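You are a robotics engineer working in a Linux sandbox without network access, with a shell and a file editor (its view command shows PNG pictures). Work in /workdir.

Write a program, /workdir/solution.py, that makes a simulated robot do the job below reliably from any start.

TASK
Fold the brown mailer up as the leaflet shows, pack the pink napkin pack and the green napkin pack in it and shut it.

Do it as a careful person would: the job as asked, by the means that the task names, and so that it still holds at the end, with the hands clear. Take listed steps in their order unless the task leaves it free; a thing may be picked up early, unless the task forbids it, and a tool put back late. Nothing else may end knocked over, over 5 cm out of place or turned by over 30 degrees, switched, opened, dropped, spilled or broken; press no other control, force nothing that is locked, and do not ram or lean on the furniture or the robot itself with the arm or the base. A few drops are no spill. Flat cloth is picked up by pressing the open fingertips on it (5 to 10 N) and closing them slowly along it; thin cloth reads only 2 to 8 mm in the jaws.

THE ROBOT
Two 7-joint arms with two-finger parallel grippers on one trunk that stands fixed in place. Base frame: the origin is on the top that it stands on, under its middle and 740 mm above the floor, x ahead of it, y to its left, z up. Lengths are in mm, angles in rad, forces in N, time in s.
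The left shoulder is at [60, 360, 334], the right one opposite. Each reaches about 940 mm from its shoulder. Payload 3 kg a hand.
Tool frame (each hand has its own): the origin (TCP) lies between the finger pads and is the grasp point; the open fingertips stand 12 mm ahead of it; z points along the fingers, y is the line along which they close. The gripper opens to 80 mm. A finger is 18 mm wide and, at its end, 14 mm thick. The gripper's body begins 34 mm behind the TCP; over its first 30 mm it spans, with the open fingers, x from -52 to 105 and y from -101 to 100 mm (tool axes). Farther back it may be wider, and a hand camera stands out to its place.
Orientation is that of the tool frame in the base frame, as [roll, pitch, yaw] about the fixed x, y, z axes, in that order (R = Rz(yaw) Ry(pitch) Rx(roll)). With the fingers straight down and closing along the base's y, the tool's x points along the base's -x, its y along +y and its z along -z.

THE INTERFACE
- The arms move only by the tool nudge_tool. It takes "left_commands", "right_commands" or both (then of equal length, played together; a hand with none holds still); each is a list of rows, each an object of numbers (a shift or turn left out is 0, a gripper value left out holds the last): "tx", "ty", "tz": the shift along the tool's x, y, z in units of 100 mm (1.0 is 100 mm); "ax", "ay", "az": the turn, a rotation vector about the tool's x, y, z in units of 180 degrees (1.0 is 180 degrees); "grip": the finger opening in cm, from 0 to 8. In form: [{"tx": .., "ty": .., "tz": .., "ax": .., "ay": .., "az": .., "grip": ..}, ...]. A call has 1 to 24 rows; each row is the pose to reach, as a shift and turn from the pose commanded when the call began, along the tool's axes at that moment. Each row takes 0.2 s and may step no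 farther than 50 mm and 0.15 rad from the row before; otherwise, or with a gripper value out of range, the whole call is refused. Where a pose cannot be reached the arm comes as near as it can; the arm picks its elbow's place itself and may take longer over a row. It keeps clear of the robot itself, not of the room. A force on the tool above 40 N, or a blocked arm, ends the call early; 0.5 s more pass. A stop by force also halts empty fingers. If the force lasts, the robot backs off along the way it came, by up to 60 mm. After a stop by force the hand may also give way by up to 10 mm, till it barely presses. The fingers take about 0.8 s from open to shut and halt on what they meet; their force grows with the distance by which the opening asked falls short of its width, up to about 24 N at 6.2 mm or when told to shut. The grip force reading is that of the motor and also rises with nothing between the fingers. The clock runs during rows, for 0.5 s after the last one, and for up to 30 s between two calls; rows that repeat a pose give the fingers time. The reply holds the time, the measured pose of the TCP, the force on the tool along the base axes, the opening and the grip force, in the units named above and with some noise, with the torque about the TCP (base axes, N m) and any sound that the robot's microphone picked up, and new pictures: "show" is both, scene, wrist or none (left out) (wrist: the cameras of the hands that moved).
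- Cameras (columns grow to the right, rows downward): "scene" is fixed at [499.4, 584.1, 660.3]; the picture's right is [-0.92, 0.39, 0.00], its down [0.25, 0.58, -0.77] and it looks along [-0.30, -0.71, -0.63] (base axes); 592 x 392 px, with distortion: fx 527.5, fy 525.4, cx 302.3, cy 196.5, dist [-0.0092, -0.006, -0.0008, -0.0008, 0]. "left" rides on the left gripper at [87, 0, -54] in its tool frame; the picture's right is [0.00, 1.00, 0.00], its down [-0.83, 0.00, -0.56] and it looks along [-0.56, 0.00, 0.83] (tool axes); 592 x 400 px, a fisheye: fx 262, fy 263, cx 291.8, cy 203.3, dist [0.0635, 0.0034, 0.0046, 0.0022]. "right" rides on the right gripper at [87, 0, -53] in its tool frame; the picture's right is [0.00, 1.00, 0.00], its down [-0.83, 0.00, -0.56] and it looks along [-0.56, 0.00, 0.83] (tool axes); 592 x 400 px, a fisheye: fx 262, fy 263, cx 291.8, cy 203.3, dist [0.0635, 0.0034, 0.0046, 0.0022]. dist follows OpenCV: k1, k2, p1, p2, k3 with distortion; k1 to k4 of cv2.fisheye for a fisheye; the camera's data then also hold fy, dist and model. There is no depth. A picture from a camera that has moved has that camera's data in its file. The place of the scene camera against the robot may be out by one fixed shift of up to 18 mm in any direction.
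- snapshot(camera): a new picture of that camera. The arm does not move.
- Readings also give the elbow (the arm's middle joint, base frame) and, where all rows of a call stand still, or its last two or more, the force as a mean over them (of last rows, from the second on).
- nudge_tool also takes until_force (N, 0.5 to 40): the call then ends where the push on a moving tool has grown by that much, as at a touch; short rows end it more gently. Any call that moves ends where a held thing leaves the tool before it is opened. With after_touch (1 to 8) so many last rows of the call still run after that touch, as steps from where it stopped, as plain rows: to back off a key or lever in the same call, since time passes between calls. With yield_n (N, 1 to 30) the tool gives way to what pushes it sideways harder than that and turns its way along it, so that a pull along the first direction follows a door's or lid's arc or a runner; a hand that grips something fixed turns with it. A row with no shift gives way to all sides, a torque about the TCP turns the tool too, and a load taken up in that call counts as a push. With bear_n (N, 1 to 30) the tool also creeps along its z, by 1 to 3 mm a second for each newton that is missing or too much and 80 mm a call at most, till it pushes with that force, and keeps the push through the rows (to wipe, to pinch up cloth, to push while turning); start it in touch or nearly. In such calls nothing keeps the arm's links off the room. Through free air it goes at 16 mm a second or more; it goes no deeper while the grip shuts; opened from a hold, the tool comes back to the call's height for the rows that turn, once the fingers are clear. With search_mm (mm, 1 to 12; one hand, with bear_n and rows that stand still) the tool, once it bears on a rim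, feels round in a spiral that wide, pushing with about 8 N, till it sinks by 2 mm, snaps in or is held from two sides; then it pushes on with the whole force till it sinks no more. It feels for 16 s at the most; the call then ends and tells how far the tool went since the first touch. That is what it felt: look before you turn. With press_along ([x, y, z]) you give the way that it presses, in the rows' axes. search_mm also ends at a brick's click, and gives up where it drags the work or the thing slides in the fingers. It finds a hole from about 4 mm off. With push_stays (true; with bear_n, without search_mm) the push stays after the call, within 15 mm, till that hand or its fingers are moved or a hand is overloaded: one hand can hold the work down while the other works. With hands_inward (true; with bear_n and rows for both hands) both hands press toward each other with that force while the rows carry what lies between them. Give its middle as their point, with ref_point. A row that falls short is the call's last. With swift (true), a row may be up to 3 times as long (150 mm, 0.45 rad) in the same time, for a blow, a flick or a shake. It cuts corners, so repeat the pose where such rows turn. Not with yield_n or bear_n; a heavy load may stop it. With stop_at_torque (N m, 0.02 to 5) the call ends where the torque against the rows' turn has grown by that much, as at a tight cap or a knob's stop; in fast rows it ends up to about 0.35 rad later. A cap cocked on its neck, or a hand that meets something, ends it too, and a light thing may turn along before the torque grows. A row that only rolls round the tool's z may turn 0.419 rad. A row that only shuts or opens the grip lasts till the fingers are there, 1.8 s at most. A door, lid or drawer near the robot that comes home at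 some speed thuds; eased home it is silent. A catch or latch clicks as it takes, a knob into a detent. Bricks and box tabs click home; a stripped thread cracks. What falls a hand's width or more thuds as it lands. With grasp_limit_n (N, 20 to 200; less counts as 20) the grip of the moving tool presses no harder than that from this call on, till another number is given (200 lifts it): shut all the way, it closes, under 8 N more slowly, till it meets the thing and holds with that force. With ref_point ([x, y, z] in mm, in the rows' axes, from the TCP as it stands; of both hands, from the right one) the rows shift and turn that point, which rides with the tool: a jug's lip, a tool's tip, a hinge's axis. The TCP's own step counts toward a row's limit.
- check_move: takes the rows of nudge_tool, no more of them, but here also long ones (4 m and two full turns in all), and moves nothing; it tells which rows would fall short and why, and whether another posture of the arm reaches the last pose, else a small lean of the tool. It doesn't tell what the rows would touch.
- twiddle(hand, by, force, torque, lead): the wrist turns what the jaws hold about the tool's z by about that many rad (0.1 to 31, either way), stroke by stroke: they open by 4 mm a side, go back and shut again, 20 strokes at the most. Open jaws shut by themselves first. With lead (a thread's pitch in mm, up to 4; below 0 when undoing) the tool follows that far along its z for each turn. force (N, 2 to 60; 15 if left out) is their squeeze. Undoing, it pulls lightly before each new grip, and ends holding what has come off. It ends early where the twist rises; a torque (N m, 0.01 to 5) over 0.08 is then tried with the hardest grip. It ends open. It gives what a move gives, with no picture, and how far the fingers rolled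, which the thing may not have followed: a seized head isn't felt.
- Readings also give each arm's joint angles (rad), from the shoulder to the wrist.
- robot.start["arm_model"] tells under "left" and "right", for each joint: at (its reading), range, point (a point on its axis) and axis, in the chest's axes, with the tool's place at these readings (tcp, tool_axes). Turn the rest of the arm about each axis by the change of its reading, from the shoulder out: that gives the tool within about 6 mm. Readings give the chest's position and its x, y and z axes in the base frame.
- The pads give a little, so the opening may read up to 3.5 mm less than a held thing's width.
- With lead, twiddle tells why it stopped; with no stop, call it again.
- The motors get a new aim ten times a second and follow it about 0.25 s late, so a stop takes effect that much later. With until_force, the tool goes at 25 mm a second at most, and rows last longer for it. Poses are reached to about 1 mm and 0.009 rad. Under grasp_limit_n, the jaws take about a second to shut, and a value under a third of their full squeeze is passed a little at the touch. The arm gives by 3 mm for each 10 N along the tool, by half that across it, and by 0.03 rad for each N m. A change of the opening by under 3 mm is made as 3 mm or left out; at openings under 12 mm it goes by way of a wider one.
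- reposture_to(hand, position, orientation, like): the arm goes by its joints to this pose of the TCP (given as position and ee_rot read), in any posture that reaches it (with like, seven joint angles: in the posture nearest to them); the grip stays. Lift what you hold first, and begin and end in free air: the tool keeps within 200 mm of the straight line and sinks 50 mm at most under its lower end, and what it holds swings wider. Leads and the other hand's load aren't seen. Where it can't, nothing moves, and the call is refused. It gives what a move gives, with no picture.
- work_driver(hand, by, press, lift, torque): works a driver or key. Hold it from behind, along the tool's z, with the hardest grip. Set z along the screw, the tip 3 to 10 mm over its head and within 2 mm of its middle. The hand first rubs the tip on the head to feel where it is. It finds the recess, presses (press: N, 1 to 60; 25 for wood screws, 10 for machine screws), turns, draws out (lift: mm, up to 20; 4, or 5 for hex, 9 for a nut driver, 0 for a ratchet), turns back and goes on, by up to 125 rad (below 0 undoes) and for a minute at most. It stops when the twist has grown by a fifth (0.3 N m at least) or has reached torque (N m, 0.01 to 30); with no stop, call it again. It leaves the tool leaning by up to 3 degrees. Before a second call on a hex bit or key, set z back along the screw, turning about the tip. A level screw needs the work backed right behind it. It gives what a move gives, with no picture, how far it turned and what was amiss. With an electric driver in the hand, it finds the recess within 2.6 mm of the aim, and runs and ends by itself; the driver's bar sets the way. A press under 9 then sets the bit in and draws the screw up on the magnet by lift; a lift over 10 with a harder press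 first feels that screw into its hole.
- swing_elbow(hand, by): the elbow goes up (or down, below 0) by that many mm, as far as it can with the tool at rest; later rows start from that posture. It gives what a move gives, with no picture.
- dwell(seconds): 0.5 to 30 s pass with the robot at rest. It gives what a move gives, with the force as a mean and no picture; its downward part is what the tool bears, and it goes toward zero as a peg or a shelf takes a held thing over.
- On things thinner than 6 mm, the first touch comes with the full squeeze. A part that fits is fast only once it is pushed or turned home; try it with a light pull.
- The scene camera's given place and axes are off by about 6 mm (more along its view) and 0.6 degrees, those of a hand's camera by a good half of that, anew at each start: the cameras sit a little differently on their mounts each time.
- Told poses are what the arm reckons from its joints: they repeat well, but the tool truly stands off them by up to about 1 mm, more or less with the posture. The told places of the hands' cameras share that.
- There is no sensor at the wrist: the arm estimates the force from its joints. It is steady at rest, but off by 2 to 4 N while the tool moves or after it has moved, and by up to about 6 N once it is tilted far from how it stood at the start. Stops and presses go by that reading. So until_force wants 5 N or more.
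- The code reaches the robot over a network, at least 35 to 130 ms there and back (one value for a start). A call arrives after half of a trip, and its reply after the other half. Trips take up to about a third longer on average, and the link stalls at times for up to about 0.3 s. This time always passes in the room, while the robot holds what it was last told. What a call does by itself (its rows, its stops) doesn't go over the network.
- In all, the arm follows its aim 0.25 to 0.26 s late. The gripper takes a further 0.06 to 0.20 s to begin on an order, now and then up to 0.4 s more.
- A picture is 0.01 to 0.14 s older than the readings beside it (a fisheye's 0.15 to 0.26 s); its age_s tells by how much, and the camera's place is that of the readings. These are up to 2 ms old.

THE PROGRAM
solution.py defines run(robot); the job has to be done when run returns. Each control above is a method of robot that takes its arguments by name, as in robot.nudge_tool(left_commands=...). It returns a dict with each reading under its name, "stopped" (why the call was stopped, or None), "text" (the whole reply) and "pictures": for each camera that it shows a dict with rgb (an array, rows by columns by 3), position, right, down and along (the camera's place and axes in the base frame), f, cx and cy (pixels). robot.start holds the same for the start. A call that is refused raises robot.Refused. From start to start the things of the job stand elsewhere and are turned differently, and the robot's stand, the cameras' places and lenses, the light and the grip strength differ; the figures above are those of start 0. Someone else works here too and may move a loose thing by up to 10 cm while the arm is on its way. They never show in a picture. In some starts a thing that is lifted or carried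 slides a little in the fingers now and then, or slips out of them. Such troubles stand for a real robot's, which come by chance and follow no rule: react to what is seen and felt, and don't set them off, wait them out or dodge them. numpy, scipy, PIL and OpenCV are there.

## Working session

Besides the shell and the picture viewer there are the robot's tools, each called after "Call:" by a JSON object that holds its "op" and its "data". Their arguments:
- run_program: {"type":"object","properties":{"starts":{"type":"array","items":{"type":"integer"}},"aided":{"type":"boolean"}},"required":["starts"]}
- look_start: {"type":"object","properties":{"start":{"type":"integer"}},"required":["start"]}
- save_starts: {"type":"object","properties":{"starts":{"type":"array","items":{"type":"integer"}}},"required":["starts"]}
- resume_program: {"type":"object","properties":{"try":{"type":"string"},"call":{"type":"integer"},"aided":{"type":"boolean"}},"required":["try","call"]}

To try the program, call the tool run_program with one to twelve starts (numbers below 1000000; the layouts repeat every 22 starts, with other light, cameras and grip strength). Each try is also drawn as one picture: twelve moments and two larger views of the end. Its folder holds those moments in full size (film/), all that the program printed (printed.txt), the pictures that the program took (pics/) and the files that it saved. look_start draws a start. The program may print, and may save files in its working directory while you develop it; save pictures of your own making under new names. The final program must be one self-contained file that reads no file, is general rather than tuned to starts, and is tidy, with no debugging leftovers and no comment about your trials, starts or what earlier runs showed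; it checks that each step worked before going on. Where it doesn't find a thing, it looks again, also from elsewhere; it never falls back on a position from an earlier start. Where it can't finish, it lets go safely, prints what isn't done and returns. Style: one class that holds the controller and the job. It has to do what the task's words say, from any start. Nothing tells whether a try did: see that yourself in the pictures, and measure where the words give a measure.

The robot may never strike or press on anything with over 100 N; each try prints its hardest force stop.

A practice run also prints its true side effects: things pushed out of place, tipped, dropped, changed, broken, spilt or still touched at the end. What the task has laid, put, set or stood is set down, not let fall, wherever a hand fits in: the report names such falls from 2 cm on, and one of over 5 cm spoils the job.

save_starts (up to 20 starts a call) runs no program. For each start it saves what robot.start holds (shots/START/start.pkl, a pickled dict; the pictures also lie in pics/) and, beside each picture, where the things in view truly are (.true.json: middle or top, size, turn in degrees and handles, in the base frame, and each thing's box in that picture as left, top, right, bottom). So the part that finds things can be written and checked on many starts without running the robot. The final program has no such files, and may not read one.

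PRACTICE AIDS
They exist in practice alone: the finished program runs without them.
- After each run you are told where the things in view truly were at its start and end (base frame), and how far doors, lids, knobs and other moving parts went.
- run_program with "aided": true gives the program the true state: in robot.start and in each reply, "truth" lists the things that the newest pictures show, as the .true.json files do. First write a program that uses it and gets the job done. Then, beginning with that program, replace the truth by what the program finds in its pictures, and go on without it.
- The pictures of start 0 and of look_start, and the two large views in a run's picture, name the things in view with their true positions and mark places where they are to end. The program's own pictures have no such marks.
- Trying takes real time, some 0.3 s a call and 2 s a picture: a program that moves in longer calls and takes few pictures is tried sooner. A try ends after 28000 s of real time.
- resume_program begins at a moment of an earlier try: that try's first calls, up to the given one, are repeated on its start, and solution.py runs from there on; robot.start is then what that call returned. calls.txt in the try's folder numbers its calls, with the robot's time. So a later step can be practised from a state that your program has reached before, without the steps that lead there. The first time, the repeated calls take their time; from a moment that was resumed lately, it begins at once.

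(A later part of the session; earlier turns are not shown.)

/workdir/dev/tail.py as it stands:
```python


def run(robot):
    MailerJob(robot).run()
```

Call:
{"op": "run_program", "data": {"starts": [129,151,130,113,118,126,122,119,120,124,131,127], "aided": true}}

```text
start 129: the program ran to its end; ended at 5363 s after 1858 calls; force stops 0; side effects: none; picture: runs/068_start129/film.png
truly, at the start (base frame, mm): brown mailer middle [14.0, 196.0, 2.0], turned -96.0 degrees; pink napkin pack middle [77.0, 591.0, 8.0], turned 104.0 degrees; brown mailer inside top [18.0, 196.0, 3.0], turned -96.0 degrees; green napkin pack middle [101.0, -89.0, 8.0], turned 155.0 degrees; mailer leaflet middle [460.0, 88.0, 133.0], turned -92.0 degrees; brown mailer tuck flap middle [271.0, 168.0, 2.0], turned to -0.0 degrees (shut 90.0, open 0.0)
truly, at the end (base frame, mm): brown mailer middle [463.0, -376.0, 2.0], turned -90.0 degrees; pink napkin pack middle [77.0, 591.0, 8.0], turned 104.0 degrees; brown mailer inside top [467.0, -376.0, 3.0], turned -90.0 degrees; green napkin pack middle [399.0, 441.0, 8.0], turned -60.0 degrees; wooden rail middle [100.0, -825.0, 8.0], turned 0.0 degrees; wooden rail middle [100.0, -880.0, 8.0], turned 0.0 degrees; wooden rail middle [100.0, -935.0, 8.0], turned 0.0 degrees
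truly, parts that move: brown mailer tuck flap turns from 90 (shut) to 0 (open) degrees: -0 at the start, -0 to 0.3 on the way, 0.3 at the end; brown mailer left lid wing turns from 90 (shut) to 0 (open) degrees: 0 at the start, 0 to 0.4 on the way, 0.4 at the end; brown mailer left back ear turns from 90 (shut) to 0 (open) degrees: 0 at the start, 0 to 0.4 on the way, 0.3 at the end; brown mailer lid turns from 90 (shut) to 0 (open) degrees: -0 at the start, -0.2 to -0 on the way, -0.2 at the end; brown mailer right lid wing turns from 90 (shut) to 0 (open) degrees: 0 at the start, 0 to 0.2 on the way, 0.1 at the end; brown mailer back wall turns from 90 (shut) to 0 (open) degrees: -0 at the start, -0 to 0.1 on the way, 0.1 at the end; brown mailer right back ear turns from 90 (shut) to 0 (open) degrees: 0 at the start, 0 to 0.2 on the way, 0 at the end; brown mailer right inner wall turns from 90 (shut) to 0 (open) degrees: 0 at the start, -0.4 to 0 on the way, -0.3 at the end
Setback (raising the front wall): there is no place where the arms can do the next step.
Setback (raising the front wall): there is no place where the arms can do the next step.
Setback (raising the front wall): there is no place where the arms can do the next step.
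Setback (raising the front wall): there is no place where the arms can do the next step.
Setback (raising the front wall): there is no place where the arms can do the next step.
Setback (raising the front wall): there is no place where the arms can do the next step.
Giving up: raising the front wall did not work. Not done: raising the front wall, raising the back wall, folding the ears, rolling
== end: call 1858 t5363 cpu2581

start 151: the program ran to its end; ended at 4815 s after 1734 calls; force stops 2, the hardest at 40 N; side effects: none; picture: runs/068_start151/film.png
truly, at the start (base frame, mm): brown mailer middle [14.0, 196.0, 2.0], turned -96.0 degrees; pink napkin pack middle [76.0, 591.0, 8.0], turned 104.0 degrees; brown mailer inside top [18.0, 196.0, 3.0], turned -96.0 degrees; green napkin pack middle [101.0, -89.0, 8.0], turned 155.0 degrees; mailer leaflet middle [460.0, 88.0, 133.0], turned -92.0 degrees; brown mailer tuck flap middle [271.0, 169.0, 2.0], turned to -0.0 degrees (shut 90.0, open 0.0); brown mailer right lid wing middle [178.0, 69.0, 2.0], turned to 0.0 degrees (shut 90.0, open 0.0); brown mailer lid middle [188.0, 177.0, 2.0], turned to -0.0 degrees (shut 90.0, open 0.0)
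truly, at the end (base frame, mm): brown mailer middle [501.0, -392.0, 2.0], turned -77.0 degrees; pink napkin pack middle [76.0, 591.0, 8.0], turned 104.0 degrees; brown mailer inside top [505.0, -391.0, 3.0], turned -77.0 degrees; green napkin pack middle [420.0, 421.0, 8.0], turned -30.0 degrees; wooden rail middle [100.0, -825.0, 8.0], turned 0.0 degrees; wooden rail middle [100.0, -880.0, 8.0], turned 0.0 degrees; wooden rail middle [100.0, -935.0, 8.0], turned 0.0 degrees
truly, parts that move: brown mailer tuck flap turns from 90 (shut) to 0 (open) degrees: -0 at the start, -0 to 0.2 on the way, 0.1 at the end; brown mailer right lid wing turns from 90 (shut) to 0 (open) degrees: 0 at the start, 0 to 0.2 on the way, 0.1 at the end; brown mailer lid turns from 90 (shut) to 0 (open) degrees: -0 at the start, -2 to -0 on the way, -0.1 at the end; brown mailer left lid wing turns from 90 (shut) to 0 (open) degrees: 0 at the start, 0 to 1.1 on the way, 1.1 at the end; brown mailer left back ear turns from 90 (shut) to 0 (open) degrees: 0 at the start, 0 to 1.2 on the way, 1.2 at the end; brown mailer back wall turns from 90 (shut) to 0 (open) degrees: -0 at the start, -0.3 to 0.1 on the way, 0 at the end; brown mailer right back ear turns from 90 (shut) to 0 (open) degrees: 0 at the start, 0 to 0.2 on the way, 0.1 at the end; brown mailer right inner wall turns from 90 (shut) to 0 (open) degrees: 0 at the start, -0.5 to 0 on the way, -0.1 at the end
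Setback (raising the front wall): there is no place where the arms can do the next step.
Setback (raising the front wall): there is no place where the arms can do the next step.
Setback (raising the front wall): there is no place where the arms can do the next step.
Setback (raising the front wall): there is no place where the arms can do the next step.
Setback (raising the front wall): there is no place where the arms can do the next step.
Setback (raising the back wall): there is no place where the arms can do the next step.
Setback (raising the back wall): there is no place where the arms can do the next step.
Setback (raising the back wall): there is no place where the arms can do the next step.
Setback (raising the back wall): there is no place where the arms can do the next step.
Setback (raising the back wall): there is no place where the arms can do the next step.
Giving up: raising the back wall did not work. Not done: raising the back wall, folding the ears, rolling the side walls, packing 
== end: call 1734 t4815 cpu2493

start 130: the program ran to its end; ended at 550 s after 282 calls; force stops 6, the hardest at 40 N; side effects: mailer on the floor; picture: runs/068_start130/film.png
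truly, at the start (base frame, mm): brown mailer middle [57.0, -189.0, 2.0], turned -93.0 degrees; pink napkin pack middle [8.0, 134.0, 8.0], turned -28.0 degrees; brown mailer inside top [61.0, -189.0, 3.0], turned -93.0 degrees; green napkin pack middle [181.0, -534.0, 8.0], turned 34.0 degrees; mailer leaflet middle [475.0, -311.0, 133.0], turned -100.0 degrees; brown mailer tuck flap middle [315.0, -204.0, 2.0], turned to -0.0 degrees (shut 90.0, open 0.0); brown mailer left lid wing middle [240.0, -91.0, 2.0], turned to 0.0 degrees (shut 90.0, open 0.0)
truly, at the end (base frame, mm): brown mailer middle [533.0, 893.0, -738.0], turned 74.0 degrees; pink napkin pack middle [594.0, -28.0, 8.0], turned -70.0 degrees; brown mailer inside top [537.0, 892.0, -740.0], turned 74.0 degrees; green napkin pack middle [181.0, -534.0, 8.0], turned 34.0 degrees
truly, parts that move: brown mailer tuck flap turns from 90 (shut) to 0 (open) degrees: -0 at the start, -0 to 0.1 on the way, 0.1 at the end; brown mailer left lid wing turns from 90 (shut) to 0 (open) degrees: 0 at the start, 0 to 0.2 on the way, 0.2 at the end; brown mailer lid turns from 90 (shut) to 0 (open) degrees: -0 at the start, -0 to -0 on the way, -0 at the end; brown mailer left back ear turns from 90 (shut) to 0 (open) degrees: 0 at the start, 0 to 0.2 on the way, 0.2 at the end; brown mailer back wall turns from 90 (shut) to 0 (open) degrees: -0 at the start, -0 to -0 on the way, 0 at the end; brown mailer right lid wing turns from 90 (shut) to 0 (open) degrees: 0 at the start, 0 to 0.2 on the way, 0.2 at the end; brown mailer right back ear turns from 90 (shut) to 0 (open) degrees: 0 at the start, 0 to 0.2 on the way, 0.2 at the end; brown mailer left inner wall turns from 90 (shut) to 0 (open) degrees: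 0 at the start, 0 to 0 on the way, 0 at the end
Setback (looking): the mailer does not look as it should.
Setback (raising the front wall): the mailer does not look as it should.
Setback (looking): the mailer does not look as it should.
Giving up: the mailer does not look as it should. Not done: raising the front wall, raising the back wall, folding the ears, rolli
== end: call 282 t550 cpu135

start 113: the program ran to its end; ended at 2073 s after 902 calls; force stops 0; side effects: none; picture: runs/068_start113/film.png
truly, at the start (base frame, mm): brown mailer middle [165.0, 172.0, 2.0], turned 96.0 degrees; pink napkin pack middle [28.0, -138.0, 8.0], turned -63.0 degrees; brown mailer inside top [161.0, 172.0, 3.0], turned 96.0 degrees; green napkin pack middle [198.0, 529.0, 8.0], turned 50.0 degrees; brown mailer left front ear middle [263.0, 61.0, 2.0], turned to -0.0 degrees (shut 90.0, open 0.0); brown mailer front wall middle [252.0, 181.0, 2.0], turned to 0.0 degrees (shut 90.0, open 0.0)
truly, at the end (base frame, mm): brown mailer inside top [199.0, -6.0, 3.0], turned 118.0 degrees
truly, parts that move: brown mailer left front ear turns from 90 (shut) to 0 (open) degrees: -0 at the start, -4.5 to 150.9 on the way, 89.5 at the end; brown mailer front wall turns from 90 (shut) to 0 (open) degrees: 0 at the start, 0 to 136.9 on the way, 89.1 at the end; brown mailer right inner wall turns from 90 (shut) to 0 (open) degrees: 0 at the start, 0 to 107.8 on the way, 90.4 at the end; brown mailer right wall top turns from 90 (shut) to 0 (open) degrees: 0 at the start, -0.5 to 98.3 on the way, 88.9 at the end; brown mailer right front ear turns from 90 (shut) to 0 (open) degrees: -0 at the start, -4.5 to 149.6 on the way, 89.5 at the end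; brown mailer right outer wall turns from 90 (shut) to 0 (open) degrees: -0 at the start, -2.2 to 90.5 on the way, 89.5 at the end; brown mailer left outer wall turns from 90 (shut) to 0 (open) degrees: -0 at the start, -0.1 to 90.4 on the way, 89.6 at the end; brown mailer left wall top turns from 90 (shut) to 0 (open) degrees: 0 at the start, 0 to 95 on the way, 93.8 at the end
Setback (folding the ears): there is no place where the arms can do the next step.
Setback (folding the ears): the right arm finds no free way.
Done: the mailer is folded, packed and shut.
== end: call 902 t2073 cpu598

start 118: the program ran to its end; ended at 2142 s after 966 calls; force stops 0; side effects: none; picture: runs/068_start118/film.png
truly, at the start (base frame, mm): brown mailer middle [116.0, 182.0, 2.0], turned 69.0 degrees; pink napkin pack middle [199.0, -88.0, 8.0], turned 57.0 degrees; brown mailer inside top [112.0, 183.0, 3.0], turned 69.0 degrees; green napkin pack middle [59.0, 566.0, 8.0], turned -71.0 degrees
truly, at the end (base frame, mm): brown mailer middle [180.0, -11.0, 2.0], turned 130.0 degrees; pink napkin pack middle [155.0, 17.0, 11.0], turned 37.0 degrees; brown mailer inside top [177.0, -14.0, 3.0], turned 130.0 degrees; green napkin pack middle [199.0, -38.0, 11.0], turned 40.0 degrees
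truly, parts that move: brown mailer right inner wall turns from 90 (shut) to 0 (open) degrees: 0 at the start, 0 to 109.5 on the way, 91.1 at the end; brown mailer right wall top turns from 90 (shut) to 0 (open) degrees: 0 at the start, -0.6 to 98.3 on the way, 88.2 at the end; brown mailer right front ear turns from 90 (shut) to 0 (open) degrees: -0 at the start, -2.2 to 149.4 on the way, 89.5 at the end; brown mailer right outer wall turns from 90 (shut) to 0 (open) degrees: -0 at the start, -2.1 to 90.4 on the way, 89.5 at the end; brown mailer front wall turns from 90 (shut) to 0 (open) degrees: 0 at the start, 0 to 135.5 on the way, 89.2 at the end; brown mailer left front ear turns from 90 (shut) to 0 (open) degrees: -0 at the start, -2.2 to 149.2 on the way, 89.5 at the end; brown mailer left outer wall turns from 90 (shut) to 0 (open) degrees: -0 at the start, -0 to 90.4 on the way, 89.5 at the end; brown mailer left wall top turns from 90 (shut) to 0 (open) degrees: 0 at the start, 0 to 88.9 on the way, 86.6 at the end
Setback (folding the ears): there is no place where the arms can do the next step.
Done: the mailer is folded, packed and shut.
== end: call 966 t2142 cpu664

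start 126: the program ran to its end; ended at 2079 s after 943 calls; force stops 0; side effects: none; picture: runs/068_start126/film.png
truly, at the start (base frame, mm): brown mailer middle [119.0, 187.0, 2.0], turned 67.0 degrees; pink napkin pack middle [136.0, -99.0, 8.0], turned 26.0 degrees; brown mailer inside top [115.0, 188.0, 3.0], turned 67.0 degrees; green napkin pack middle [164.0, 530.0, 8.0], turned 17.0 degrees; brown mailer front wall middle [200.0, 153.0, 2.0], turned to 0.0 degrees (shut 90.0, open 0.0); brown mailer right front ear middle [246.0, 265.0, 2.0], turned to -0.0 degrees (shut 90.0, open 0.0); brown mailer left front ear middle [153.0, 42.0, 2.0], turned to -0.0 degrees (shut 90.0, open 0.0); brown mailer right outer wall middle [168.0, 305.0, 2.0], turned to -0.0 degrees (shut 90.0, open 0.0)
truly, at the end (base frame, mm): brown mailer middle [215.0, 38.0, 2.0], turned 11.0 degrees; brown mailer inside top [214.0, 42.0, 3.0], turned 11.0 degrees
truly, parts that move: brown mailer front wall turns from 90 (shut) to 0 (open) degrees: 0 at the start, 0 to 136.2 on the way, 89.2 at the end; brown mailer right front ear turns from 90 (shut) to 0 (open) degrees: -0 at the start, -3.3 to 150.8 on the way, 89.5 at the end; brown mailer left front ear turns from 90 (shut) to 0 (open) degrees: -0 at the start, -3.3 to 147.4 on the way, 89.5 at the end; brown mailer right outer wall turns from 90 (shut) to 0 (open) degrees: -0 at the start, -2.3 to 90.4 on the way, 89.5 at the end; brown mailer right inner wall turns from 90 (shut) to 0 (open) degrees: 0 at the start, 0 to 108.9 on the way, 90.9 at the end; brown mailer right wall top turns from 90 (shut) to 0 (open) degrees: 0 at the start, -0.5 to 98.3 on the way, 88.4 at the end;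 brown mailer left outer wall turns from 90 (shut) to 0 (open) degrees: -0 at the start, -0 to 90.5 on the way, 89.5 at the end; brown mailer left wall top turns from 90 (shut) to 0 (open) degrees: 0 at the start, 0 to 88.9 on the way, 86.8 at the end
Done: the mailer is folded, packed and shut.
== end: call 943 t2079 cpu397

start 122: the program ran to its end; ended at 2030 s after 912 calls; force stops 0; side effects: none; picture: runs/068_start122/film.png
truly, at the start (base frame, mm): brown mailer middle [151.0, 169.0, 2.0], turned 92.0 degrees; pink napkin pack middle [118.0, -133.0, 8.0], turned 108.0 degrees; brown mailer inside top [147.0, 168.0, 3.0], turned 92.0 degrees; green napkin pack middle [-2.0, 585.0, 8.0], turned 142.0 degrees; brown mailer left front ear middle [242.0, 51.0, 2.0], turned to -0.0 degrees (shut 90.0, open 0.0); brown mailer front wall middle [239.0, 172.0, 2.0], turned to 0.0 degrees (shut 90.0, open 0.0)
truly, at the end (base frame, mm): brown mailer middle [185.0, -12.0, 2.0], turned 130.0 degrees; pink napkin pack middle [162.0, 11.0, 11.0], turned -140.0 degrees; brown mailer inside top [182.0, -14.0, 3.0], turned 130.0 degrees; green napkin pack middle [204.0, -38.0, 11.0], turned -139.0 degrees
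truly, parts that move: brown mailer left front ear turns from 90 (shut) to 0 (open) degrees: -0 at the start, -3.5 to 150.1 on the way, 89.5 at the end; brown mailer front wall turns from 90 (shut) to 0 (open) degrees: 0 at the start, 0 to 136.3 on the way, 89.1 at the end; brown mailer right inner wall turns from 90 (shut) to 0 (open) degrees: 0 at the start, 0 to 109.8 on the way, 92.6 at the end; brown mailer right wall top turns from 90 (shut) to 0 (open) degrees: 0 at the start, 0 to 88.5 on the way, 86.7 at the end; brown mailer right front ear turns from 90 (shut) to 0 (open) degrees: -0 at the start, -3.5 to 151.2 on the way, 89.5 at the end; brown mailer right outer wall turns from 90 (shut) to 0 (open) degrees: -0 at the start, -0.1 to 90.4 on the way, 89.5 at the end; brown mailer left outer wall turns from 90 (shut) to 0 (open) degrees: -0 at the start, -1.4 to 90.5 on the way, 89.5 at the end; brown mailer left wall top turns from 90 (shut) to 0 (open) degrees: 0 at the start, -0.5 to 91 on the way, 88.2 at the end
Done: the mailer is folded, packed and shut.
== end: call 912 t2030 cpu349

start 119: the program ran to its end; ended at 1825 s after 864 calls; force stops 2, the hardest at 40 N; side effects: none; picture: runs/068_start119/film.png
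truly, at the start (base frame, mm): brown mailer middle [161.0, 62.0, 2.0], turned 91.0 degrees; pink napkin pack middle [200.0, -284.0, 8.0], turned 25.0 degrees; brown mailer inside top [157.0, 62.0, 3.0], turned 91.0 degrees; green napkin pack middle [260.0, 357.0, 8.0], turned -39.0 degrees; brown mailer left front ear middle [249.0, -58.0, 2.0], turned to -0.0 degrees (shut 90.0, open 0.0)
truly, at the end (base frame, mm): 
truly, parts that move: brown mailer left front ear turns from 90 (shut) to 0 (open) degrees: -0 at the start, -4.8 to 151.2 on the way, 89.5 at the end; brown mailer right inner wall turns from 90 (shut) to 0 (open) degrees: 0 at the start, 0 to 112 on the way, 93.1 at the end; brown mailer right front ear turns from 90 (shut) to 0 (open) degrees: -0 at the start, -4.8 to 149.5 on the way, 89.5 at the end; brown mailer right wall top turns from 90 (shut) to 0 (open) degrees: 0 at the start, -0.5 to 88.1 on the way, 86.2 at the end; brown mailer front wall turns from 90 (shut) to 0 (open) degrees: 0 at the start, 0 to 137 on the way, 89.1 at the end; brown mailer right outer wall turns from 90 (shut) to 0 (open) degrees: -0 at the start, -1.5 to 90.5 on the way, 89.5 at the end; brown mailer right back ear turns from 90 (shut) to 0 (open) degrees: 0 at the start, -28.1 to 141.4 on the way, 89.5 at the end; brown mailer left inner wall turns from 90 (shut) to 0 (open) degrees: 0 at the start, -0.1 to 110 on the way, 85.5 at the end
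Done: the mailer is folded, packed and shut.
== end: call 863 t1825 cpu163

start 120: the program ran to its end; ended at 1917 s after 906 calls; force stops 0; side effects: none; picture: runs/068_start120/film.png
truly, at the start (base frame, mm): brown mailer middle [187.0, -137.0, 2.0], turned 89.0 degrees; pink napkin pack middle [271.0, -468.0, 8.0], turned -173.0 degrees; brown mailer inside top [183.0, -137.0, 3.0], turned 89.0 degrees; green napkin pack middle [116.0, 183.0, 8.0], turned 38.0 degrees; brown mailer left front ear middle [273.0, -259.0, 2.0], turned to -0.0 degrees (shut 90.0, open 0.0); brown mailer left inner wall middle [185.0, -330.0, 2.0], turned to 0.0 degrees (shut 90.0, open 0.0); brown mailer left wall top middle [185.0, -298.0, 2.0], turned to 0.0 degrees (shut 90.0, open 0.0); brown mailer left outer wall middle [186.0, -265.0, 2.0], turned to -0.0 degrees (shut 90.0, open 0.0); brown mailer front wall middle [276.0, -138.0, 2.0], turned to 0.0 degrees (shut 90.0, open 0.0); brown mailer right front ear middle [276.0, -17.0, 2.0], turned to -0.0 degrees (shut 90.0, open 0.0); brown mailer left back ear middle [99.0, -257.0, 2.0], turned to 0.0 degrees (shut 90.0, open 0.0)
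truly, at the end (base frame, mm): brown mailer middle [271.0, -54.0, 2.0], turned -126.0 degrees; pink napkin pack middle [255.0, -80.0, 11.0], turned 142.0 degrees; brown mailer inside top [274.0, -57.0, 3.0], turned -126.0 degrees; green napkin pack middle [290.0, -28.0, 11.0], turned 147.0 degrees
truly, parts that move: brown mailer left front ear turns from 90 (shut) to 0 (open) degrees: -0 at the start, -5.7 to 149.7 on the way, 89.5 at the end; brown mailer left inner wall turns from 90 (shut) to 0 (open) degrees: 0 at the start, 0 to 110.6 on the way, 92.1 at the end; brown mailer left wall top turns from 90 (shut) to 0 (open) degrees: 0 at the start, -0.5 to 89.1 on the way, 87.2 at the end; brown mailer left outer wall turns from 90 (shut) to 0 (open) degrees: -0 at the start, -1.3 to 90.5 on the way, 89.5 at the end; brown mailer front wall turns from 90 (shut) to 0 (open) degrees: 0 at the start, 0 to 137.5 on the way, 89.2 at the end; brown mailer right front ear turns from 90 (shut) to 0 (open) degrees: -0 at the start, -5.7 to 150.3 on the way, 89.5 at the end; brown mailer left back ear turns from 90 (shut) to 0 (open) degrees: 0 at the start, -28.3 to 148.2 on the way, 89.5 at the end; brown mailer right inner wall turns from 90 (shut) to 0 (open) degrees: 0 at the start, -0.1 to 109.6 on the way, 89.8 at the end
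Setback (folding the lid's wings): the mailer is not where it was.
Done: the mailer is folded, packed and shut.
== end: call 906 t1917 cpu163

start 124: the program ran to its end; ended at 1806 s after 869 calls; force stops 0; side effects: none; picture: runs/068_start124/film.png
truly, at the start (base frame, mm): brown mailer middle [145.0, -165.0, 2.0], turned 109.0 degrees; pink napkin pack middle [186.0, -568.0, 8.0], turned 120.0 degrees; brown mailer inside top [141.0, -166.0, 3.0], turned 109.0 degrees; green napkin pack middle [168.0, 175.0, 8.0], turned -144.0 degrees; brown mailer left front ear middle [267.0, -251.0, 2.0], turned to -0.0 degrees (shut 90.0, open 0.0); brown mailer front wall middle [228.0, -136.0, 2.0], turned to 0.0 degrees (shut 90.0, open 0.0)
truly, at the end (base frame, mm): brown mailer middle [269.0, -29.0, 2.0], turned -132.0 degrees; pink napkin pack middle [252.0, -54.0, 11.0], turned -42.0 degrees; brown mailer inside top [272.0, -32.0, 3.0], turned -132.0 degrees; green napkin pack middle [295.0, -6.0, 11.0], turned 140.0 degrees
truly, parts that move: brown mailer left front ear turns from 90 (shut) to 0 (open) degrees: -0 at the start, -4.3 to 151 on the way, 89.5 at the end; brown mailer front wall turns from 90 (shut) to 0 (open) degrees: 0 at the start, 0 to 136.8 on the way, 89.2 at the end; brown mailer right front ear turns from 90 (shut) to 0 (open) degrees: -0 at the start, -4.3 to 149.1 on the way, 89.5 at the end; brown mailer left outer wall turns from 90 (shut) to 0 (open) degrees: -0 at the start, -0 to 90.4 on the way, 89.5 at the end; brown mailer left inner wall turns from 90 (shut) to 0 (open) degrees: 0 at the start, 0 to 111.4 on the way, 92.1 at the end; brown mailer left wall top turns from 90 (shut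) to 0 (open) degrees: 0 at the start, 0 to 88.9 on the way, 87.2 at the end; brown mailer left back ear turns from 90 (shut) to 0 (open) degrees: 0 at the start, -32.4 to 143.9 on the way, 89.5 at the end; brown mailer right outer wall turns from 90 (shut) to 0 (open) degrees: -0 at the start, -1 to 90.5 on the way, 89.5 at the end
Setback (packing the pink pack): the pink pack is not in the hand.
Setback (packing the green pack): the right arm finds no free way.
Done: the mailer is folded, packed and shut.
== end: call 869 t1806 cpu176

start 131: the program ran to its end; ended at 1712 s after 826 calls; force stops 1, the hardest at 40 N; side effects: none; picture: runs/068_start131/film.png
truly, at the start (base frame, mm): brown mailer middle [153.0, -26.0, 2.0], turned 100.0 degrees; pink napkin pack middle [224.0, -338.0, 8.0], turned 144.0 degrees; brown mailer inside top [149.0, -27.0, 3.0], turned 100.0 degrees; green napkin pack middle [251.0, 305.0, 8.0], turned -35.0 degrees; brown mailer left front ear middle [260.0, -131.0, 2.0], turned to -0.0 degrees (shut 90.0, open 0.0); brown mailer left inner wall middle [186.0, -216.0, 2.0], turned to 0.0 degrees (shut 90.0, open 0.0); brown mailer left wall top middle [180.0, -184.0, 2.0], turned to 0.0 degrees (shut 90.0, open 0.0); brown mailer left outer wall middle [175.0, -152.0, 2.0], turned to -0.0 degrees (shut 90.0, open 0.0)
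truly, at the end (base frame, mm): brown mailer middle [263.0, -45.0, 2.0], turned -130.0 degrees; pink napkin pack middle [246.0, -71.0, 11.0], turned 139.0 degrees; brown mailer inside top [266.0, -48.0, 3.0], turned -130.0 degrees; green napkin pack middle [287.0, -21.0, 11.0], turned 142.0 degrees
truly, parts that move: brown mailer left front ear turns from 90 (shut) to 0 (open) degrees: -0 at the start, -3.6 to 147.4 on the way, 89.5 at the end; brown mailer left inner wall turns from 90 (shut) to 0 (open) degrees: 0 at the start, 0 to 110.6 on the way, 92.7 at the end; brown mailer left wall top turns from 90 (shut) to 0 (open) degrees: 0 at the start, -0.6 to 88.4 on the way, 86.6 at the end; brown mailer left outer wall turns from 90 (shut) to 0 (open) degrees: -0 at the start, -1.4 to 90.4 on the way, 89.5 at the end; brown mailer right front ear turns from 90 (shut) to 0 (open) degrees: -0 at the start, -3.6 to 147.5 on the way, 89.5 at the end; brown mailer right wall top turns from 90 (shut) to 0 (open) degrees: 0 at the start, 0 to 89.3 on the way, 88.3 at the end; brown mailer right outer wall turns from 90 (shut) to 0 (open) degrees: -0 at the start, -0 to 90.5 on the way, 89.5 at the end; brown mailer right inner wall turns from 90 (shut) to 0 (open) degrees: 0 at the start, -0.1 to 108.8 on the way, 91 at the end
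Setback (packing the green pack): the right arm finds no free way.
Done: the mailer is folded, packed and shut.
== end: call 826 t1712 cpu134

start 127: the program ran to its end; ended at 1595 s after 760 calls; force stops 0; side effects: none; picture: runs/068_start127/film.png
truly, at the start (base frame, mm): brown mailer middle [320.0, 0.0, 2.0], turned 58.0 degrees; pink napkin pack middle [292.0, -387.0, 8.0], turned -48.0 degrees; brown mailer inside top [317.0, 2.0, 3.0], turned 58.0 degrees; green napkin pack middle [293.0, 370.0, 8.0], turned 172.0 degrees; brown mailer right inner wall middle [421.0, 164.0, 2.0], turned to 0.0 degrees (shut 90.0, open 0.0); brown mailer right wall top middle [404.0, 137.0, 2.0], turned to 0.0 degrees (shut 90.0, open 0.0); brown mailer left front ear middle [331.0, -149.0, 2.0], turned to -0.0 degrees (shut 90.0, open 0.0); brown mailer right front ear middle [458.0, 57.0, 2.0], turned to -0.0 degrees (shut 90.0, open 0.0); brown mailer right outer wall middle [387.0, 109.0, 2.0], turned to -0.0 degrees (shut 90.0, open 0.0); brown mailer front wall middle [395.0, -46.0, 2.0], turned to 0.0 degrees (shut 90.0, open 0.0); brown mailer left outer wall middle [253.0, -109.0, 2.0], turned to -0.0 degrees (shut 90.0, open 0.0); brown mailer right back ear middle [309.0, 149.0, 2.0], turned to 0.0 degrees (shut 90.0, open 0.0); brown mailer left wall top middle [236.0, -137.0, 2.0], turned to 0.0 degrees (shut 90.0, open 0.0); brown mailer left inner wall middle [219.0, -165.0, 2.0], turned to 0.0 degrees (shut 90.0, open 0.0)
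truly, at the end (base frame, mm): 
truly, parts that move: brown mailer right inner wall turns from 90 (shut) to 0 (open) degrees: 0 at the start, 0 to 110.4 on the way, 92 at the end; brown mailer right wall top turns from 90 (shut) to 0 (open) degrees: 0 at the start, -0.1 to 89.7 on the way, 87.3 at the end; brown mailer left front ear turns from 90 (shut) to 0 (open) degrees: -0 at the start, -5.9 to 150.3 on the way, 89.5 at the end; brown mailer right front ear turns from 90 (shut) to 0 (open) degrees: -0 at the start, -5.9 to 150.8 on the way, 89.5 at the end; brown mailer right outer wall turns from 90 (shut) to 0 (open) degrees: -0 at the start, -1.7 to 90 on the way, 89.5 at the end; brown mailer front wall turns from 90 (shut) to 0 (open) degrees: 0 at the start, 0 to 137.6 on the way, 89.2 at the end; brown mailer left outer wall turns from 90 (shut) to 0 (open) degrees: -0 at the start, -31.9 to 90.4 on the way, 89.6 at the end; brown mailer right back ear turns from 90 (shut) to 0 (open) degrees: 0 at the start, -26.2 to 146.2 on the way, 89.5 at the end
Setback (folding the ears): the mailer is not where it was.
Setback (rolling the side walls): the mailer is not where it was.
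Setback (packing the pink pack): the right hand was stopped in row 6 (right hand): the held thing left the tool; the commanded pos
Done: the mailer is folded, packed and shut.
== end: call 760 t1595 cpu92
```

```bash
cd /workdir/dev; cat parts/*.py tail.py > ../solution.py; cd ../runs; echo ---130; sed -n '/== raising the front/,$p' 068_start130/log.txt | grep -E "^drag|alone|find|drag |Setback|prepared|stop" | cut -c1-170 | head -n 60; grep table 068_start130/log.txt | head -n 1
```

```text
---130
drag [  57.2 -187.6  -93.5] [ 395.   400.  -108.5]
  alone drag left [  3.2 159.2  15.3] [0.84, 0.46, 0.35, 2.27, -0.8, 0.13, 0.61] gap 32 {'shunned': ['right'], 'least': 8.0}
71 drag M+1-0+1  |l F1,-1,2 w80.0
74 drag M-8+7+15  |l F2,1,5 w80.0
87 find[0.016, 0.009] [ 92.6 -80.9 -93.7] err [ 1.2 -0.5 -0.3]  
drag [ 92.6 -80.9 -93.7] [440.  420.  -93.7]
  alone drag left [ 42.  157.   15.3] [1.23, 0.31, 0.05, 2.41, 0.91, 0.16, 1.83] gap 33 {'shunned': ['right'], 'least': 8.0}
98 drag M+1-0-0  |l F0,1,2 w68.0
101 drag M-29+12-1  |l F3,-1,8 w68.0 e2
107 find[0.003] [142.5  45.2 -95.2] err [ 0.3 -0.4  0.2]  
drag [142.5  45.2 -95.2] [440.  420.  -95.2]
  alone drag left [36.5 85.6 15.3] [1.11, 0.06, 0.07, 2.73, 1.09, 0.32, 1.12] gap 33 {'shunned': ['right'], 'least': 8.0}
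114 drag M+0-0+0  |l F1,0,2 w63.0
117 drag M+6+3+1  |l F2,-0,5 w63.0 e2
122 find[0.001] [210.1 120.3 -93.6] err [ 0.3 -0.   0.6]  
drag [210.1 120.3 -93.6] [440.  420.  -93.6]
  alone drag left [36.5 25.6 15.3] [0.99, -0.09, 0.04, 2.91, 1.06, 0.38, 0.93] gap 33 {'shunned': ['right'], 'least': 8.0}
127 drag M+0-0+1  |l F2,-3,1 w60.1
129 drag M+48-27+1  |l F-1,-1,1 w60.1
134 find[0.001] [242.9 157.8 -93.5] err [0.8 0.1 0.5]  
drag [242.9 157.8 -93.5] [ 395.   400.  -108.5]
  alone drag left [38.  27.2 15.3] [0.94, -0.1, 0.05, 2.94, 1.42, 0.23, 1.05] gap 33 {'shunned': ['right'], 'least': 8.0}
139 drag M+1+0+0  |l F2,1,1 w77.1
141 drag M+94-22+13  |l F0,-0,3 w77.1
146 find[0.001] [248.8 164.5 -94.8] err [ 0.6 -0.7 -0.2]  
drag [248.8 164.5 -94.8] [440.  420.  -94.8]
  alone drag left [37.2 26.7 15.3] [0.8, -0.11, 0.03, 2.93, 0.96, 0.43, 0.84] gap 33 {'shunned': ['right'], 'least': 8.0}
151 drag M+1-1-0  |l F1,0,1 w60.1
153 drag M+56-32-0  |l F1,-3,6 w60.1
158 find[0.001] [275.2 194.9 -94.9] err [-0.  -0.2 -0.1]  
drag [275.2 194.9 -94.9] [440.  420.  -94.9]
  alone drag left [37.5 27.2 15.3] [0.7, -0.11, -0.03, 2.92, 0.86, 0.47, 0.8] gap 33 {'shunned': ['right'], 'least': 8.0}
164 drag M-0-0-0  |l F1,1,1 w60.1
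166 drag M+58-32-0  |l F2,1,2 w60.1
171 find[0.001] [299.9 224.1 -95.2] err [0.1 0.1 0.2]  
drag [299.9 224.1 -95.2] [440.  420.  -95.2]
  alone drag left [37.9 27.8 15.3] [0.6, -0.1, -0.06, 2.9, 0.77, 0.5, 0.77] gap 33 {'shunned': ['right'], 'least': 8.0}
177 drag M+0+0+0  |l F1,-1,1 w60.1
179 drag M+68-37+0  |l F0,0,2 w59.8
184 find[0.001] [317.2 244.3 -95.1] err [ 0.3 -0.2  0.1]  
drag [317.2 244.3 -95.1] [440.  420.  -95.1]
  alone drag left [38.1 28.2 15.3] [0.43, -0.08, 0.02, 2.87, 0.74, 0.53, 0.72] gap 33 {'shunned': ['right'], 'least': 8.0}
189 drag M+0-0+0  |l F0,-3,1 w60.1
192 drag M+15-2+0  |l F4,-3,8 w59.8 e2
197 find[0.001] [373.  315.  -94.7] err [ 0.   0.  -0.3]  
drag [373.  315.  -94.7] [440.  420.  -94.7]
  alone drag left [ 39.  -20.2  15.3] [0.16, -0.11, 0.04, 2.9, 0.59, 0.6, 0.58] gap 33 {'shunned': ['right'], 'least': 8.0}
202 drag M+0+0-0  |l F2,-1,1 w63.0
204 drag M+72-36+1  |l F1,-2,2 w63.0
209 find[0.001] [387.1 334.4 -94.5] err [ 0.4 -0.   0.5]  
drag [387.1 334.4 -94.5] [440.  420.  -94.5]
  alone drag left [ 38.8 149.2  15.3] [0.09, 0.27, 0.0, 2.37, 0.55, 0.68, 0.83] gap 33 {'shunned': ['right'], 'least': 8.0}
214 drag M+0-0+1  |l F1,1,2 w67.0
217 drag M-38+20-2  |l F3,-1,9 w67.0 e2
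Setback (looking): the mailer does not look as it should.
Setback (raising the front wall): the mailer does not look as it should.
Setback (looking): the mailer does not look as it should.
table [[-1.0, 0.004, 96.052], [-0.004, -1.0, 845.964], [1.0, -0.004, 645.158], [0.004, 1.0, 446.91]]
```

```bash
cd /workdir/runs; echo ---129; grep table 068_start129/log.txt | head -n 1; grep -E "^drag|Setback|prepared" 068_start129/log.txt | cut -c1-100 | head -n 42; echo ---151;  grep -E "^drag|Setback|prepared|haul" 068_start151/log.txt | cut -c1-110 | tail -n 30; for s in 113 118 126 122 119 120 124 131 127; do echo $s $(grep -E "^[0-9]+ (shut_lid|away)" 068_start$s/log.txt | tail -n 3 | grep -oE "(ld|t)=[0-9-]+|F[0-9,-]+" | tr '\n' ' '); done
```

```text
---129
table [[-1.0, 0.008, 103.59], [-0.008, -1.0, 446.473], [1.0, -0.008, 652.434], [0.008, 1.0, 846.037]]
drag [ 16.5 197.5 -96.7] [ 470.  -400.   -81.7]
drag [ 30.5  80.3 -92.6] [ 451.  -395.   -77.6]
drag [ 27.2  -5.5 -88.6] [ 440.  -380.   -73.6]
drag [  61.3 -168.   -72.2] [ 460.  -395.   -79.2]
drag [  90.  -296.2  -77.6] [ 451.  -395.   -77.6]
drag [ 224.6 -340.3  -75.5] [ 452. -395.  -79.]
drag [ 352.1 -364.3  -78.6] [ 465.  -395.   -78.6]
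drag [ 449.1 -374.9  -88.1] [ 440.  -380.   -73.1]
drag [ 427.4 -374.8  -91.5] [ 452.  -390.   -76.5]
drag [ 445.9 -376.5  -90.7] [ 462.  -410.   -82.7]
drag [ 452.4 -376.   -91.3] [ 448.  -390.   -76.3]
drag [ 451.4 -376.6  -90.6] [ 452.  -395.   -79.1]
drag [ 452.8 -376.4  -90.7] [ 462.  -410.   -82.7]
drag [ 455.4 -376.2  -90.9] [ 462.  -410.   -82.9]
drag [ 456.6 -376.4  -90.8] [ 461.  -410.   -82.8]
drag [ 457.6 -376.4  -90.7] [ 462.  -410.   -82.7]
drag [ 458.4 -376.3  -90.7] [ 461.  -410.   -82.7]
drag [ 459.  -376.4  -90.7] [ 462.  -410.   -82.7]
drag [ 459.5 -376.5  -90.7] [ 462.  -410.   -82.7]
drag [ 460.  -376.4  -90.7] [ 461.  -410.   -82.7]
drag [ 460.3 -376.4  -90.7] [ 462.  -410.   -82.7]
drag [ 460.8 -376.4  -90.7] [ 461.  -410.   -82.7]
drag [ 460.6 -376.2  -90.7] [ 462.  -410.   -82.7]
drag [ 461.1 -376.3  -90.7] [ 461.  -410.   -82.7]
Setback (raising the front wall): there is no place where the arms can do the next step.
drag [ 460.6 -376.5  -90.6] [ 461.  -410.   -82.6]
drag [ 460.5 -376.4  -90.7] [ 461.  -410.   -82.7]
drag [ 461.3 -376.4  -90.7] [ 462.  -410.   -82.7]
drag [ 461.3 -376.6  -90.7] [ 462.  -410.   -82.7]
drag [ 461.4 -376.3  -90.7] [ 461.  -410.   -82.7]
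drag [ 461.2 -376.5  -90.7] [ 461.  -410.   -82.7]
drag [ 461.1 -376.4  -90.6] [ 462.  -410.   -82.6]
drag [ 461.8 -375.9  -90.7] [ 461.  -410.   -82.7]
drag [ 461.3 -376.5  -90.7] [ 462.  -410.   -82.7]
drag [ 461.6 -376.5  -90.7] [ 462.  -410.   -82.7]
drag [ 461.5 -376.5  -90.7] [ 462.  -410.   -82.7]
drag [ 461.6 -376.2  -90.7] [ 461.  -410.   -82.7]
drag [ 461.4 -376.3  -90.7] [ 462.  -410.   -82.7]
drag [ 461.4 -376.3  -90.7] [ 462.  -410.   -82.7]
drag [ 461.4 -376.4  -90.7] [ 462.  -410.   -82.7]
drag [ 461.5 -376.4  -90.7] [ 461.  -410.   -82.7]
drag [ 461.5 -376.1  -90.7] [ 461.  -410.   -82.7]
---151
drag [ 455.4 -376.3  -87.1] [ 470.  -390.   -80.1]
drag [ 470.5 -377.5  -90.4] [ 455.  -380.   -75.4]
drag [ 454.  -376.3  -87.9] [ 485.  -390.   -79.9]
drag [ 486.8 -377.7  -90.3] [ 470.  -380.   -75.3]
drag [ 469.7 -376.7  -88.2] [ 475.  -395.   -80.2]
drag [ 475.6 -377.3  -89.8] [ 478.  -400.   -81.8]
drag [ 476.9 -377.7  -90.2] [ 449.  -380.   -75.2]
drag [ 445.9 -376.1  -87.3] [ 474.  -395.   -80.3]
drag [ 474.3 -376.9  -91.5] [ 475. -395.  -81.]
drag [ 473.8 -377.6  -90.3] [ 455.  -380.   -75.3]
drag [ 452.2 -376.8  -88.4] [ 485.  -395.   -80.4]
Setback (raising the front wall): there is no place where the arms can do the next step.
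drag [ 485.1 -376.7  -92. ] [ 474. -385.  -77.]
drag [ 477.9 -377.6  -90.2] [ 449.  -380.   -75.2]
drag [ 446.9 -376.1  -86.8] [ 470.  -390.   -79.8]
drag [ 471.8 -377.6  -90.5] [ 455.  -380.   -75.5]
drag [ 450.7 -376.2  -87.9] [ 485.  -390.   -79.9]
drag [ 490.3 -377.6  -90.4] [ 470.  -380.   -75.4]
drag [ 468.3 -376.3  -87.4] [ 474.  -395.   -80.4]
drag [ 473.9 -377.   -89.1] [ 483.  -395.   -81.1]
drag [ 480.6 -377.8  -90.2] [ 470.  -380.   -75.2]
drag [ 462.8 -375.7  -86.2] [ 494.  -390.   -79.2]
drag [ 498.2 -377.6  -90.7] [ 456.  -380.   -75.7]
drag [ 437.8 -409.9  -83. ] [ 470. -400.  -83.]
prepared right side right [ 490.1 -394.7  -81.6] hold [1] way [1] cpu163 gap 12
Setback (raising the back wall): there is no place where the arms can do the next step.
Setback (raising the back wall): there is no place where the arms can do the next step.
Setback (raising the back wall): there is no place where the arms can do the next step.
Setback (raising the back wall): there is no place where the arms can do the next step.
Setback (raising the back wall): there is no place where the arms can do the next step.
113 t=72 F-1,0,3 ld=89 t=90 F1,1,4 F1,0,-1
118 t=73 F1,-1,0 ld=89 t=90 F1,-1,1 F0,0,-1
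126 t=80 F0,-3,1 ld=89 t=90 F2,-3,4 F-1,-0,0
122 t=73 F1,2,2 ld=90 t=90 F1,2,4 F-0,-0,-2
119 t=73 F2,1,2 ld=89 t=90 F2,2,6 F1,1,0
120 t=74 F2,0,0 ld=90 t=90 F1,0,1 F0,-0,-4
124 t=74 F-1,-2,2 ld=90 t=90 F-0,-2,4 F-1,-0,1
131 t=73 F-1,2,3 ld=89 t=91 F2,3,4 F1,2,-1
127 t=72 F-0,-0,1 ld=89 t=90 F0,1,3 F-1,1,-0
```

```bash
cd /workdir/dev; grep -n "def drag" -A75 parts/6_job.py; grep -n "def on_table" -A22 parts/*.py; grep -n "def room" -A25 parts/*.py
```

```text
196:    def drag(self, goal):
197-        """Slide the flat blank a stretch towards goal; tells whether an arm could.
198-
199-        The fingertips slip for up to half of their way and for most of their twist, and a blank that is
200-        drawn off its middle swerves. They judder, and may be stopped, where an arm stretches out on its way,
201-        so the other arm is preferred.
202-        """
203-        frame, heading, turn = lying(self.place), self.heading(goal), wrap(goal[2] - self.place[2])
204-        if heading is None:
205-            return False
206-        stretched = [hand for hand in HANDS if unit(self.place[:2] - SHOULDER[:2] * (1, SIDES[hand])) @ heading > 0.6]
207-        for longest in (160, 80):
208-            length = min(1.7 * np.linalg.norm((goal - self.place)[:2]) + 5, longest)
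209-            way, widest = length * heading @ frame[:2, :2], np.clip(length / 2.5, longest / 4, 60)
210-            middles = grid((0, -40, 40), (0, 50, 110, 170, 200), [0])
211-            middles = middles[self.on_table(carry(frame, middles + (*0.7 * way, 0))) > 25, :2]
212-            swerves = (middles - (0, 55)) @ (way[1], -way[0]) / 2700
213-            twists = np.clip(3.5 * (turn - swerves), -widest, widest)
214-            ways = [self.drag_stroke(middle - 0.3 * way, way, twist, camera)
215-                    for middle, twist in zip(middles, twists) for camera in (-1, 1)]
216-            with suppress(Setback):
217-                hand, (above, near, down, draw, _) = self.alone(ways, shunned=stretched, least=longest / 10 - 8)
218-                break
219-        else:
220-            return False
221-        self.glance(hand)
222-        self.move(hand, above + near, step=25)
223-        self.move(hand, down, step=1.5)
224-        eased = pose((0, 0, (self.measured(hand) - self.aim[hand])[2, 3] - 1.5))
225-        self.place = self.place + (*(0.65 * length * heading), np.clip(turn, -widest / 4, widest / 4))
226-        with suppress(Setback):
227-            self.move(hand, [(eased @ aim, gap) for aim, gap in draw], step=5, frame=frame)
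228-        self.rise(hand, 90)
229-        return True
230-
231-    def choices(self, place, task):
232-        """The choices for a task at a place, or None if an arm would not get there."""
233-        (hold, joints), *works = choices = self.plan(lying(place)[None], task)[1]
234-        other = self.home_posture()
235-        if hold:
236-            if not self.open_way(OTHER[task.hand], joints, other, place):
237-                return None
238-            other = self.follow(OTHER[task.hand], joints, lying(place) @ hold[-1][-1][0], 8)[0]
239-        return choices if self.open_way(task.hand, works[0][1], other, place) else None
240-
241-    def prepare(self, tasks):
242-        """Bring the mailer to where one of the tasks can be done; gives that task and the choices for it."""
243-        flat, wanted = self.angles["front wall"] < 68, AMPLE / 2
244-        for moves in range(24 if flat else 4):
245-            gap, task = max(((self.plan(lying(self.place)[None], task)[0][0], task) for task in tasks),
246-                            key=lambda plan: plan[0])
247-            here = [(gap, self.place, task)] * bool(gap > wanted and (moves or not self.jinxed(self.place)))
248-            stations = itertools.islice(self.stations(tasks, flat), 8 * (self.angles["lid"] < 30))
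249-            for gap, place, task in itertools.chain(here, stations, [(gap, self.place, task)] * bool(gap > -3)):
250-                wanted, choices = min(AMPLE / 2, gap / 3), self.choices(place, task)
251-                if choices and np.array_equal(place, self.place):
252-                    self.station = place
253-                    return task, choices
254-                if choices and (self.drag if flat else self.haul)(place):
255-                    break
256-            else:
257-                break
258-            self.twice(self.find_mailer)
259-        raise Setback("there is no place where the arms can do the next step")
260-
261-    @contextmanager
262-    def steadied(self, tasks):
263-        """While one hand holds the mailer, gives the other hand, its side, and its strokes with their postures."""
264-        task, ((hold, joints), *_) = self.prepare(tasks)
265-        holder = OTHER[task.hand]
266-        self.rest(task.hand)
267-        self.take_hold(holder, hold, joints)
268-        self.bear_down(holder, hold[3])
269-        gap, (_, *works) = self.plan(lying(self.place)[None], Task(task.hand, task.strokes), self.joints(holder))
270-        if gap[0] < -6:
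271-            raise Setback("the holding arm is in the way")
parts/2_arm.py:145:    def on_table(self, points):
parts/2_arm.py-146-        """How far points (..., 2 or 3) lie inside the table's edges."""
parts/2_arm.py-147-        return (self.table[:, 2] - points[..., :2] @ self.table[:, :2].T).min(-1)
parts/2_arm.py-148-
parts/2_arm.py-149-    def room(self, places):
parts/2_arm.py-150-        """How much room the mailer has at these places, and how safely it lies on the table."""
parts/2_arm.py-151-        frames = lying(places)
parts/2_arm.py-152-        points = np.vstack(list(self.outlines(self.angles).values()))
parts/2_arm.py-153-        weight = carry(frames, points.mean(0)[None])[..., 0, :]
parts/2_arm.py-154-        standing = carry(frames, points[points[:, 2] > 8])
parts/2_arm.py-155-        return np.min([self.on_table(weight) - 10, self.on_table(frames[..., :3, 3]) - 10,
parts/2_arm.py-156-                       self.clutter_gap(carry(frames, points), 0),
parts/2_arm.py-157-                       self.box_gap(carry(frames, points), 0, self.pack_boxes()),
parts/2_arm.py-158-                       self.box_gap(standing, 0, POST), self.box_gap(standing, 10, ARM_FEET)], 0)
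parts/2_arm.py-159-
parts/2_arm.py-160-    # ---------------------------------------------------------------- planning
parts/2_arm.py-161-
parts/2_arm.py-162-    @staticmethod
parts/2_arm.py-163-    def landmarks(stroke):
parts/2_arm.py-164-        """Enough poses along a stroke to plan it by."""
parts/2_arm.py-165-        kept = [stroke[0][0][0]]
parts/2_arm.py-166-        for leg in stroke:
parts/2_arm.py-167-            for index, (aim, _) in enumerate(leg, 1):
parts/2_arm.py:149:    def room(self, places):
parts/2_arm.py-150-        """How much room the mailer has at these places, and how safely it lies on the table."""
parts/2_arm.py-151-        frames = lying(places)
parts/2_arm.py-152-        points = np.vstack(list(self.outlines(self.angles).values()))
parts/2_arm.py-153-        weight = carry(frames, points.mean(0)[None])[..., 0, :]
parts/2_arm.py-154-        standing = carry(frames, points[points[:, 2] > 8])
parts/2_arm.py-155-        return np.min([self.on_table(weight) - 10, self.on_table(frames[..., :3, 3]) - 10,
parts/2_arm.py-156-                       self.clutter_gap(carry(frames, points), 0),
parts/2_arm.py-157-                       self.box_gap(carry(frames, points), 0, self.pack_boxes()),
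parts/2_arm.py-158-                       self.box_gap(standing, 0, POST), self.box_gap(standing, 10, ARM_FEET)], 0)
parts/2_arm.py-159-
parts/2_arm.py-160-    # ---------------------------------------------------------------- planning
parts/2_arm.py-161-
parts/2_arm.py-162-    @staticmethod
parts/2_arm.py-163-    def landmarks(stroke):
parts/2_arm.py-164-        """Enough poses along a stroke to plan it by."""
parts/2_arm.py-165-        kept = [stroke[0][0][0]]
parts/2_arm.py-166-        for leg in stroke:
parts/2_arm.py-167-            for index, (aim, _) in enumerate(leg, 1):
parts/2_arm.py-168-                corner = len(leg) < 3 or index == len(leg)
parts/2_arm.py-169-                if np.max(np.divide(distance(kept[-1], aim), (10, 3) if corner else (40, 12))) > 1:
parts/2_arm.py-170-                    kept += between(kept[-1], aim, 75, 25)
parts/2_arm.py-171-        return np.array(kept)
parts/2_arm.py-172-
parts/2_arm.py-173-    def sweep(self, hand, paths, frames, joints=None, folds=()):
parts/2_arm.py-174-        """Clearance, first posture and balls for tool paths (n, k, 4, 4), for each swivel."""
```

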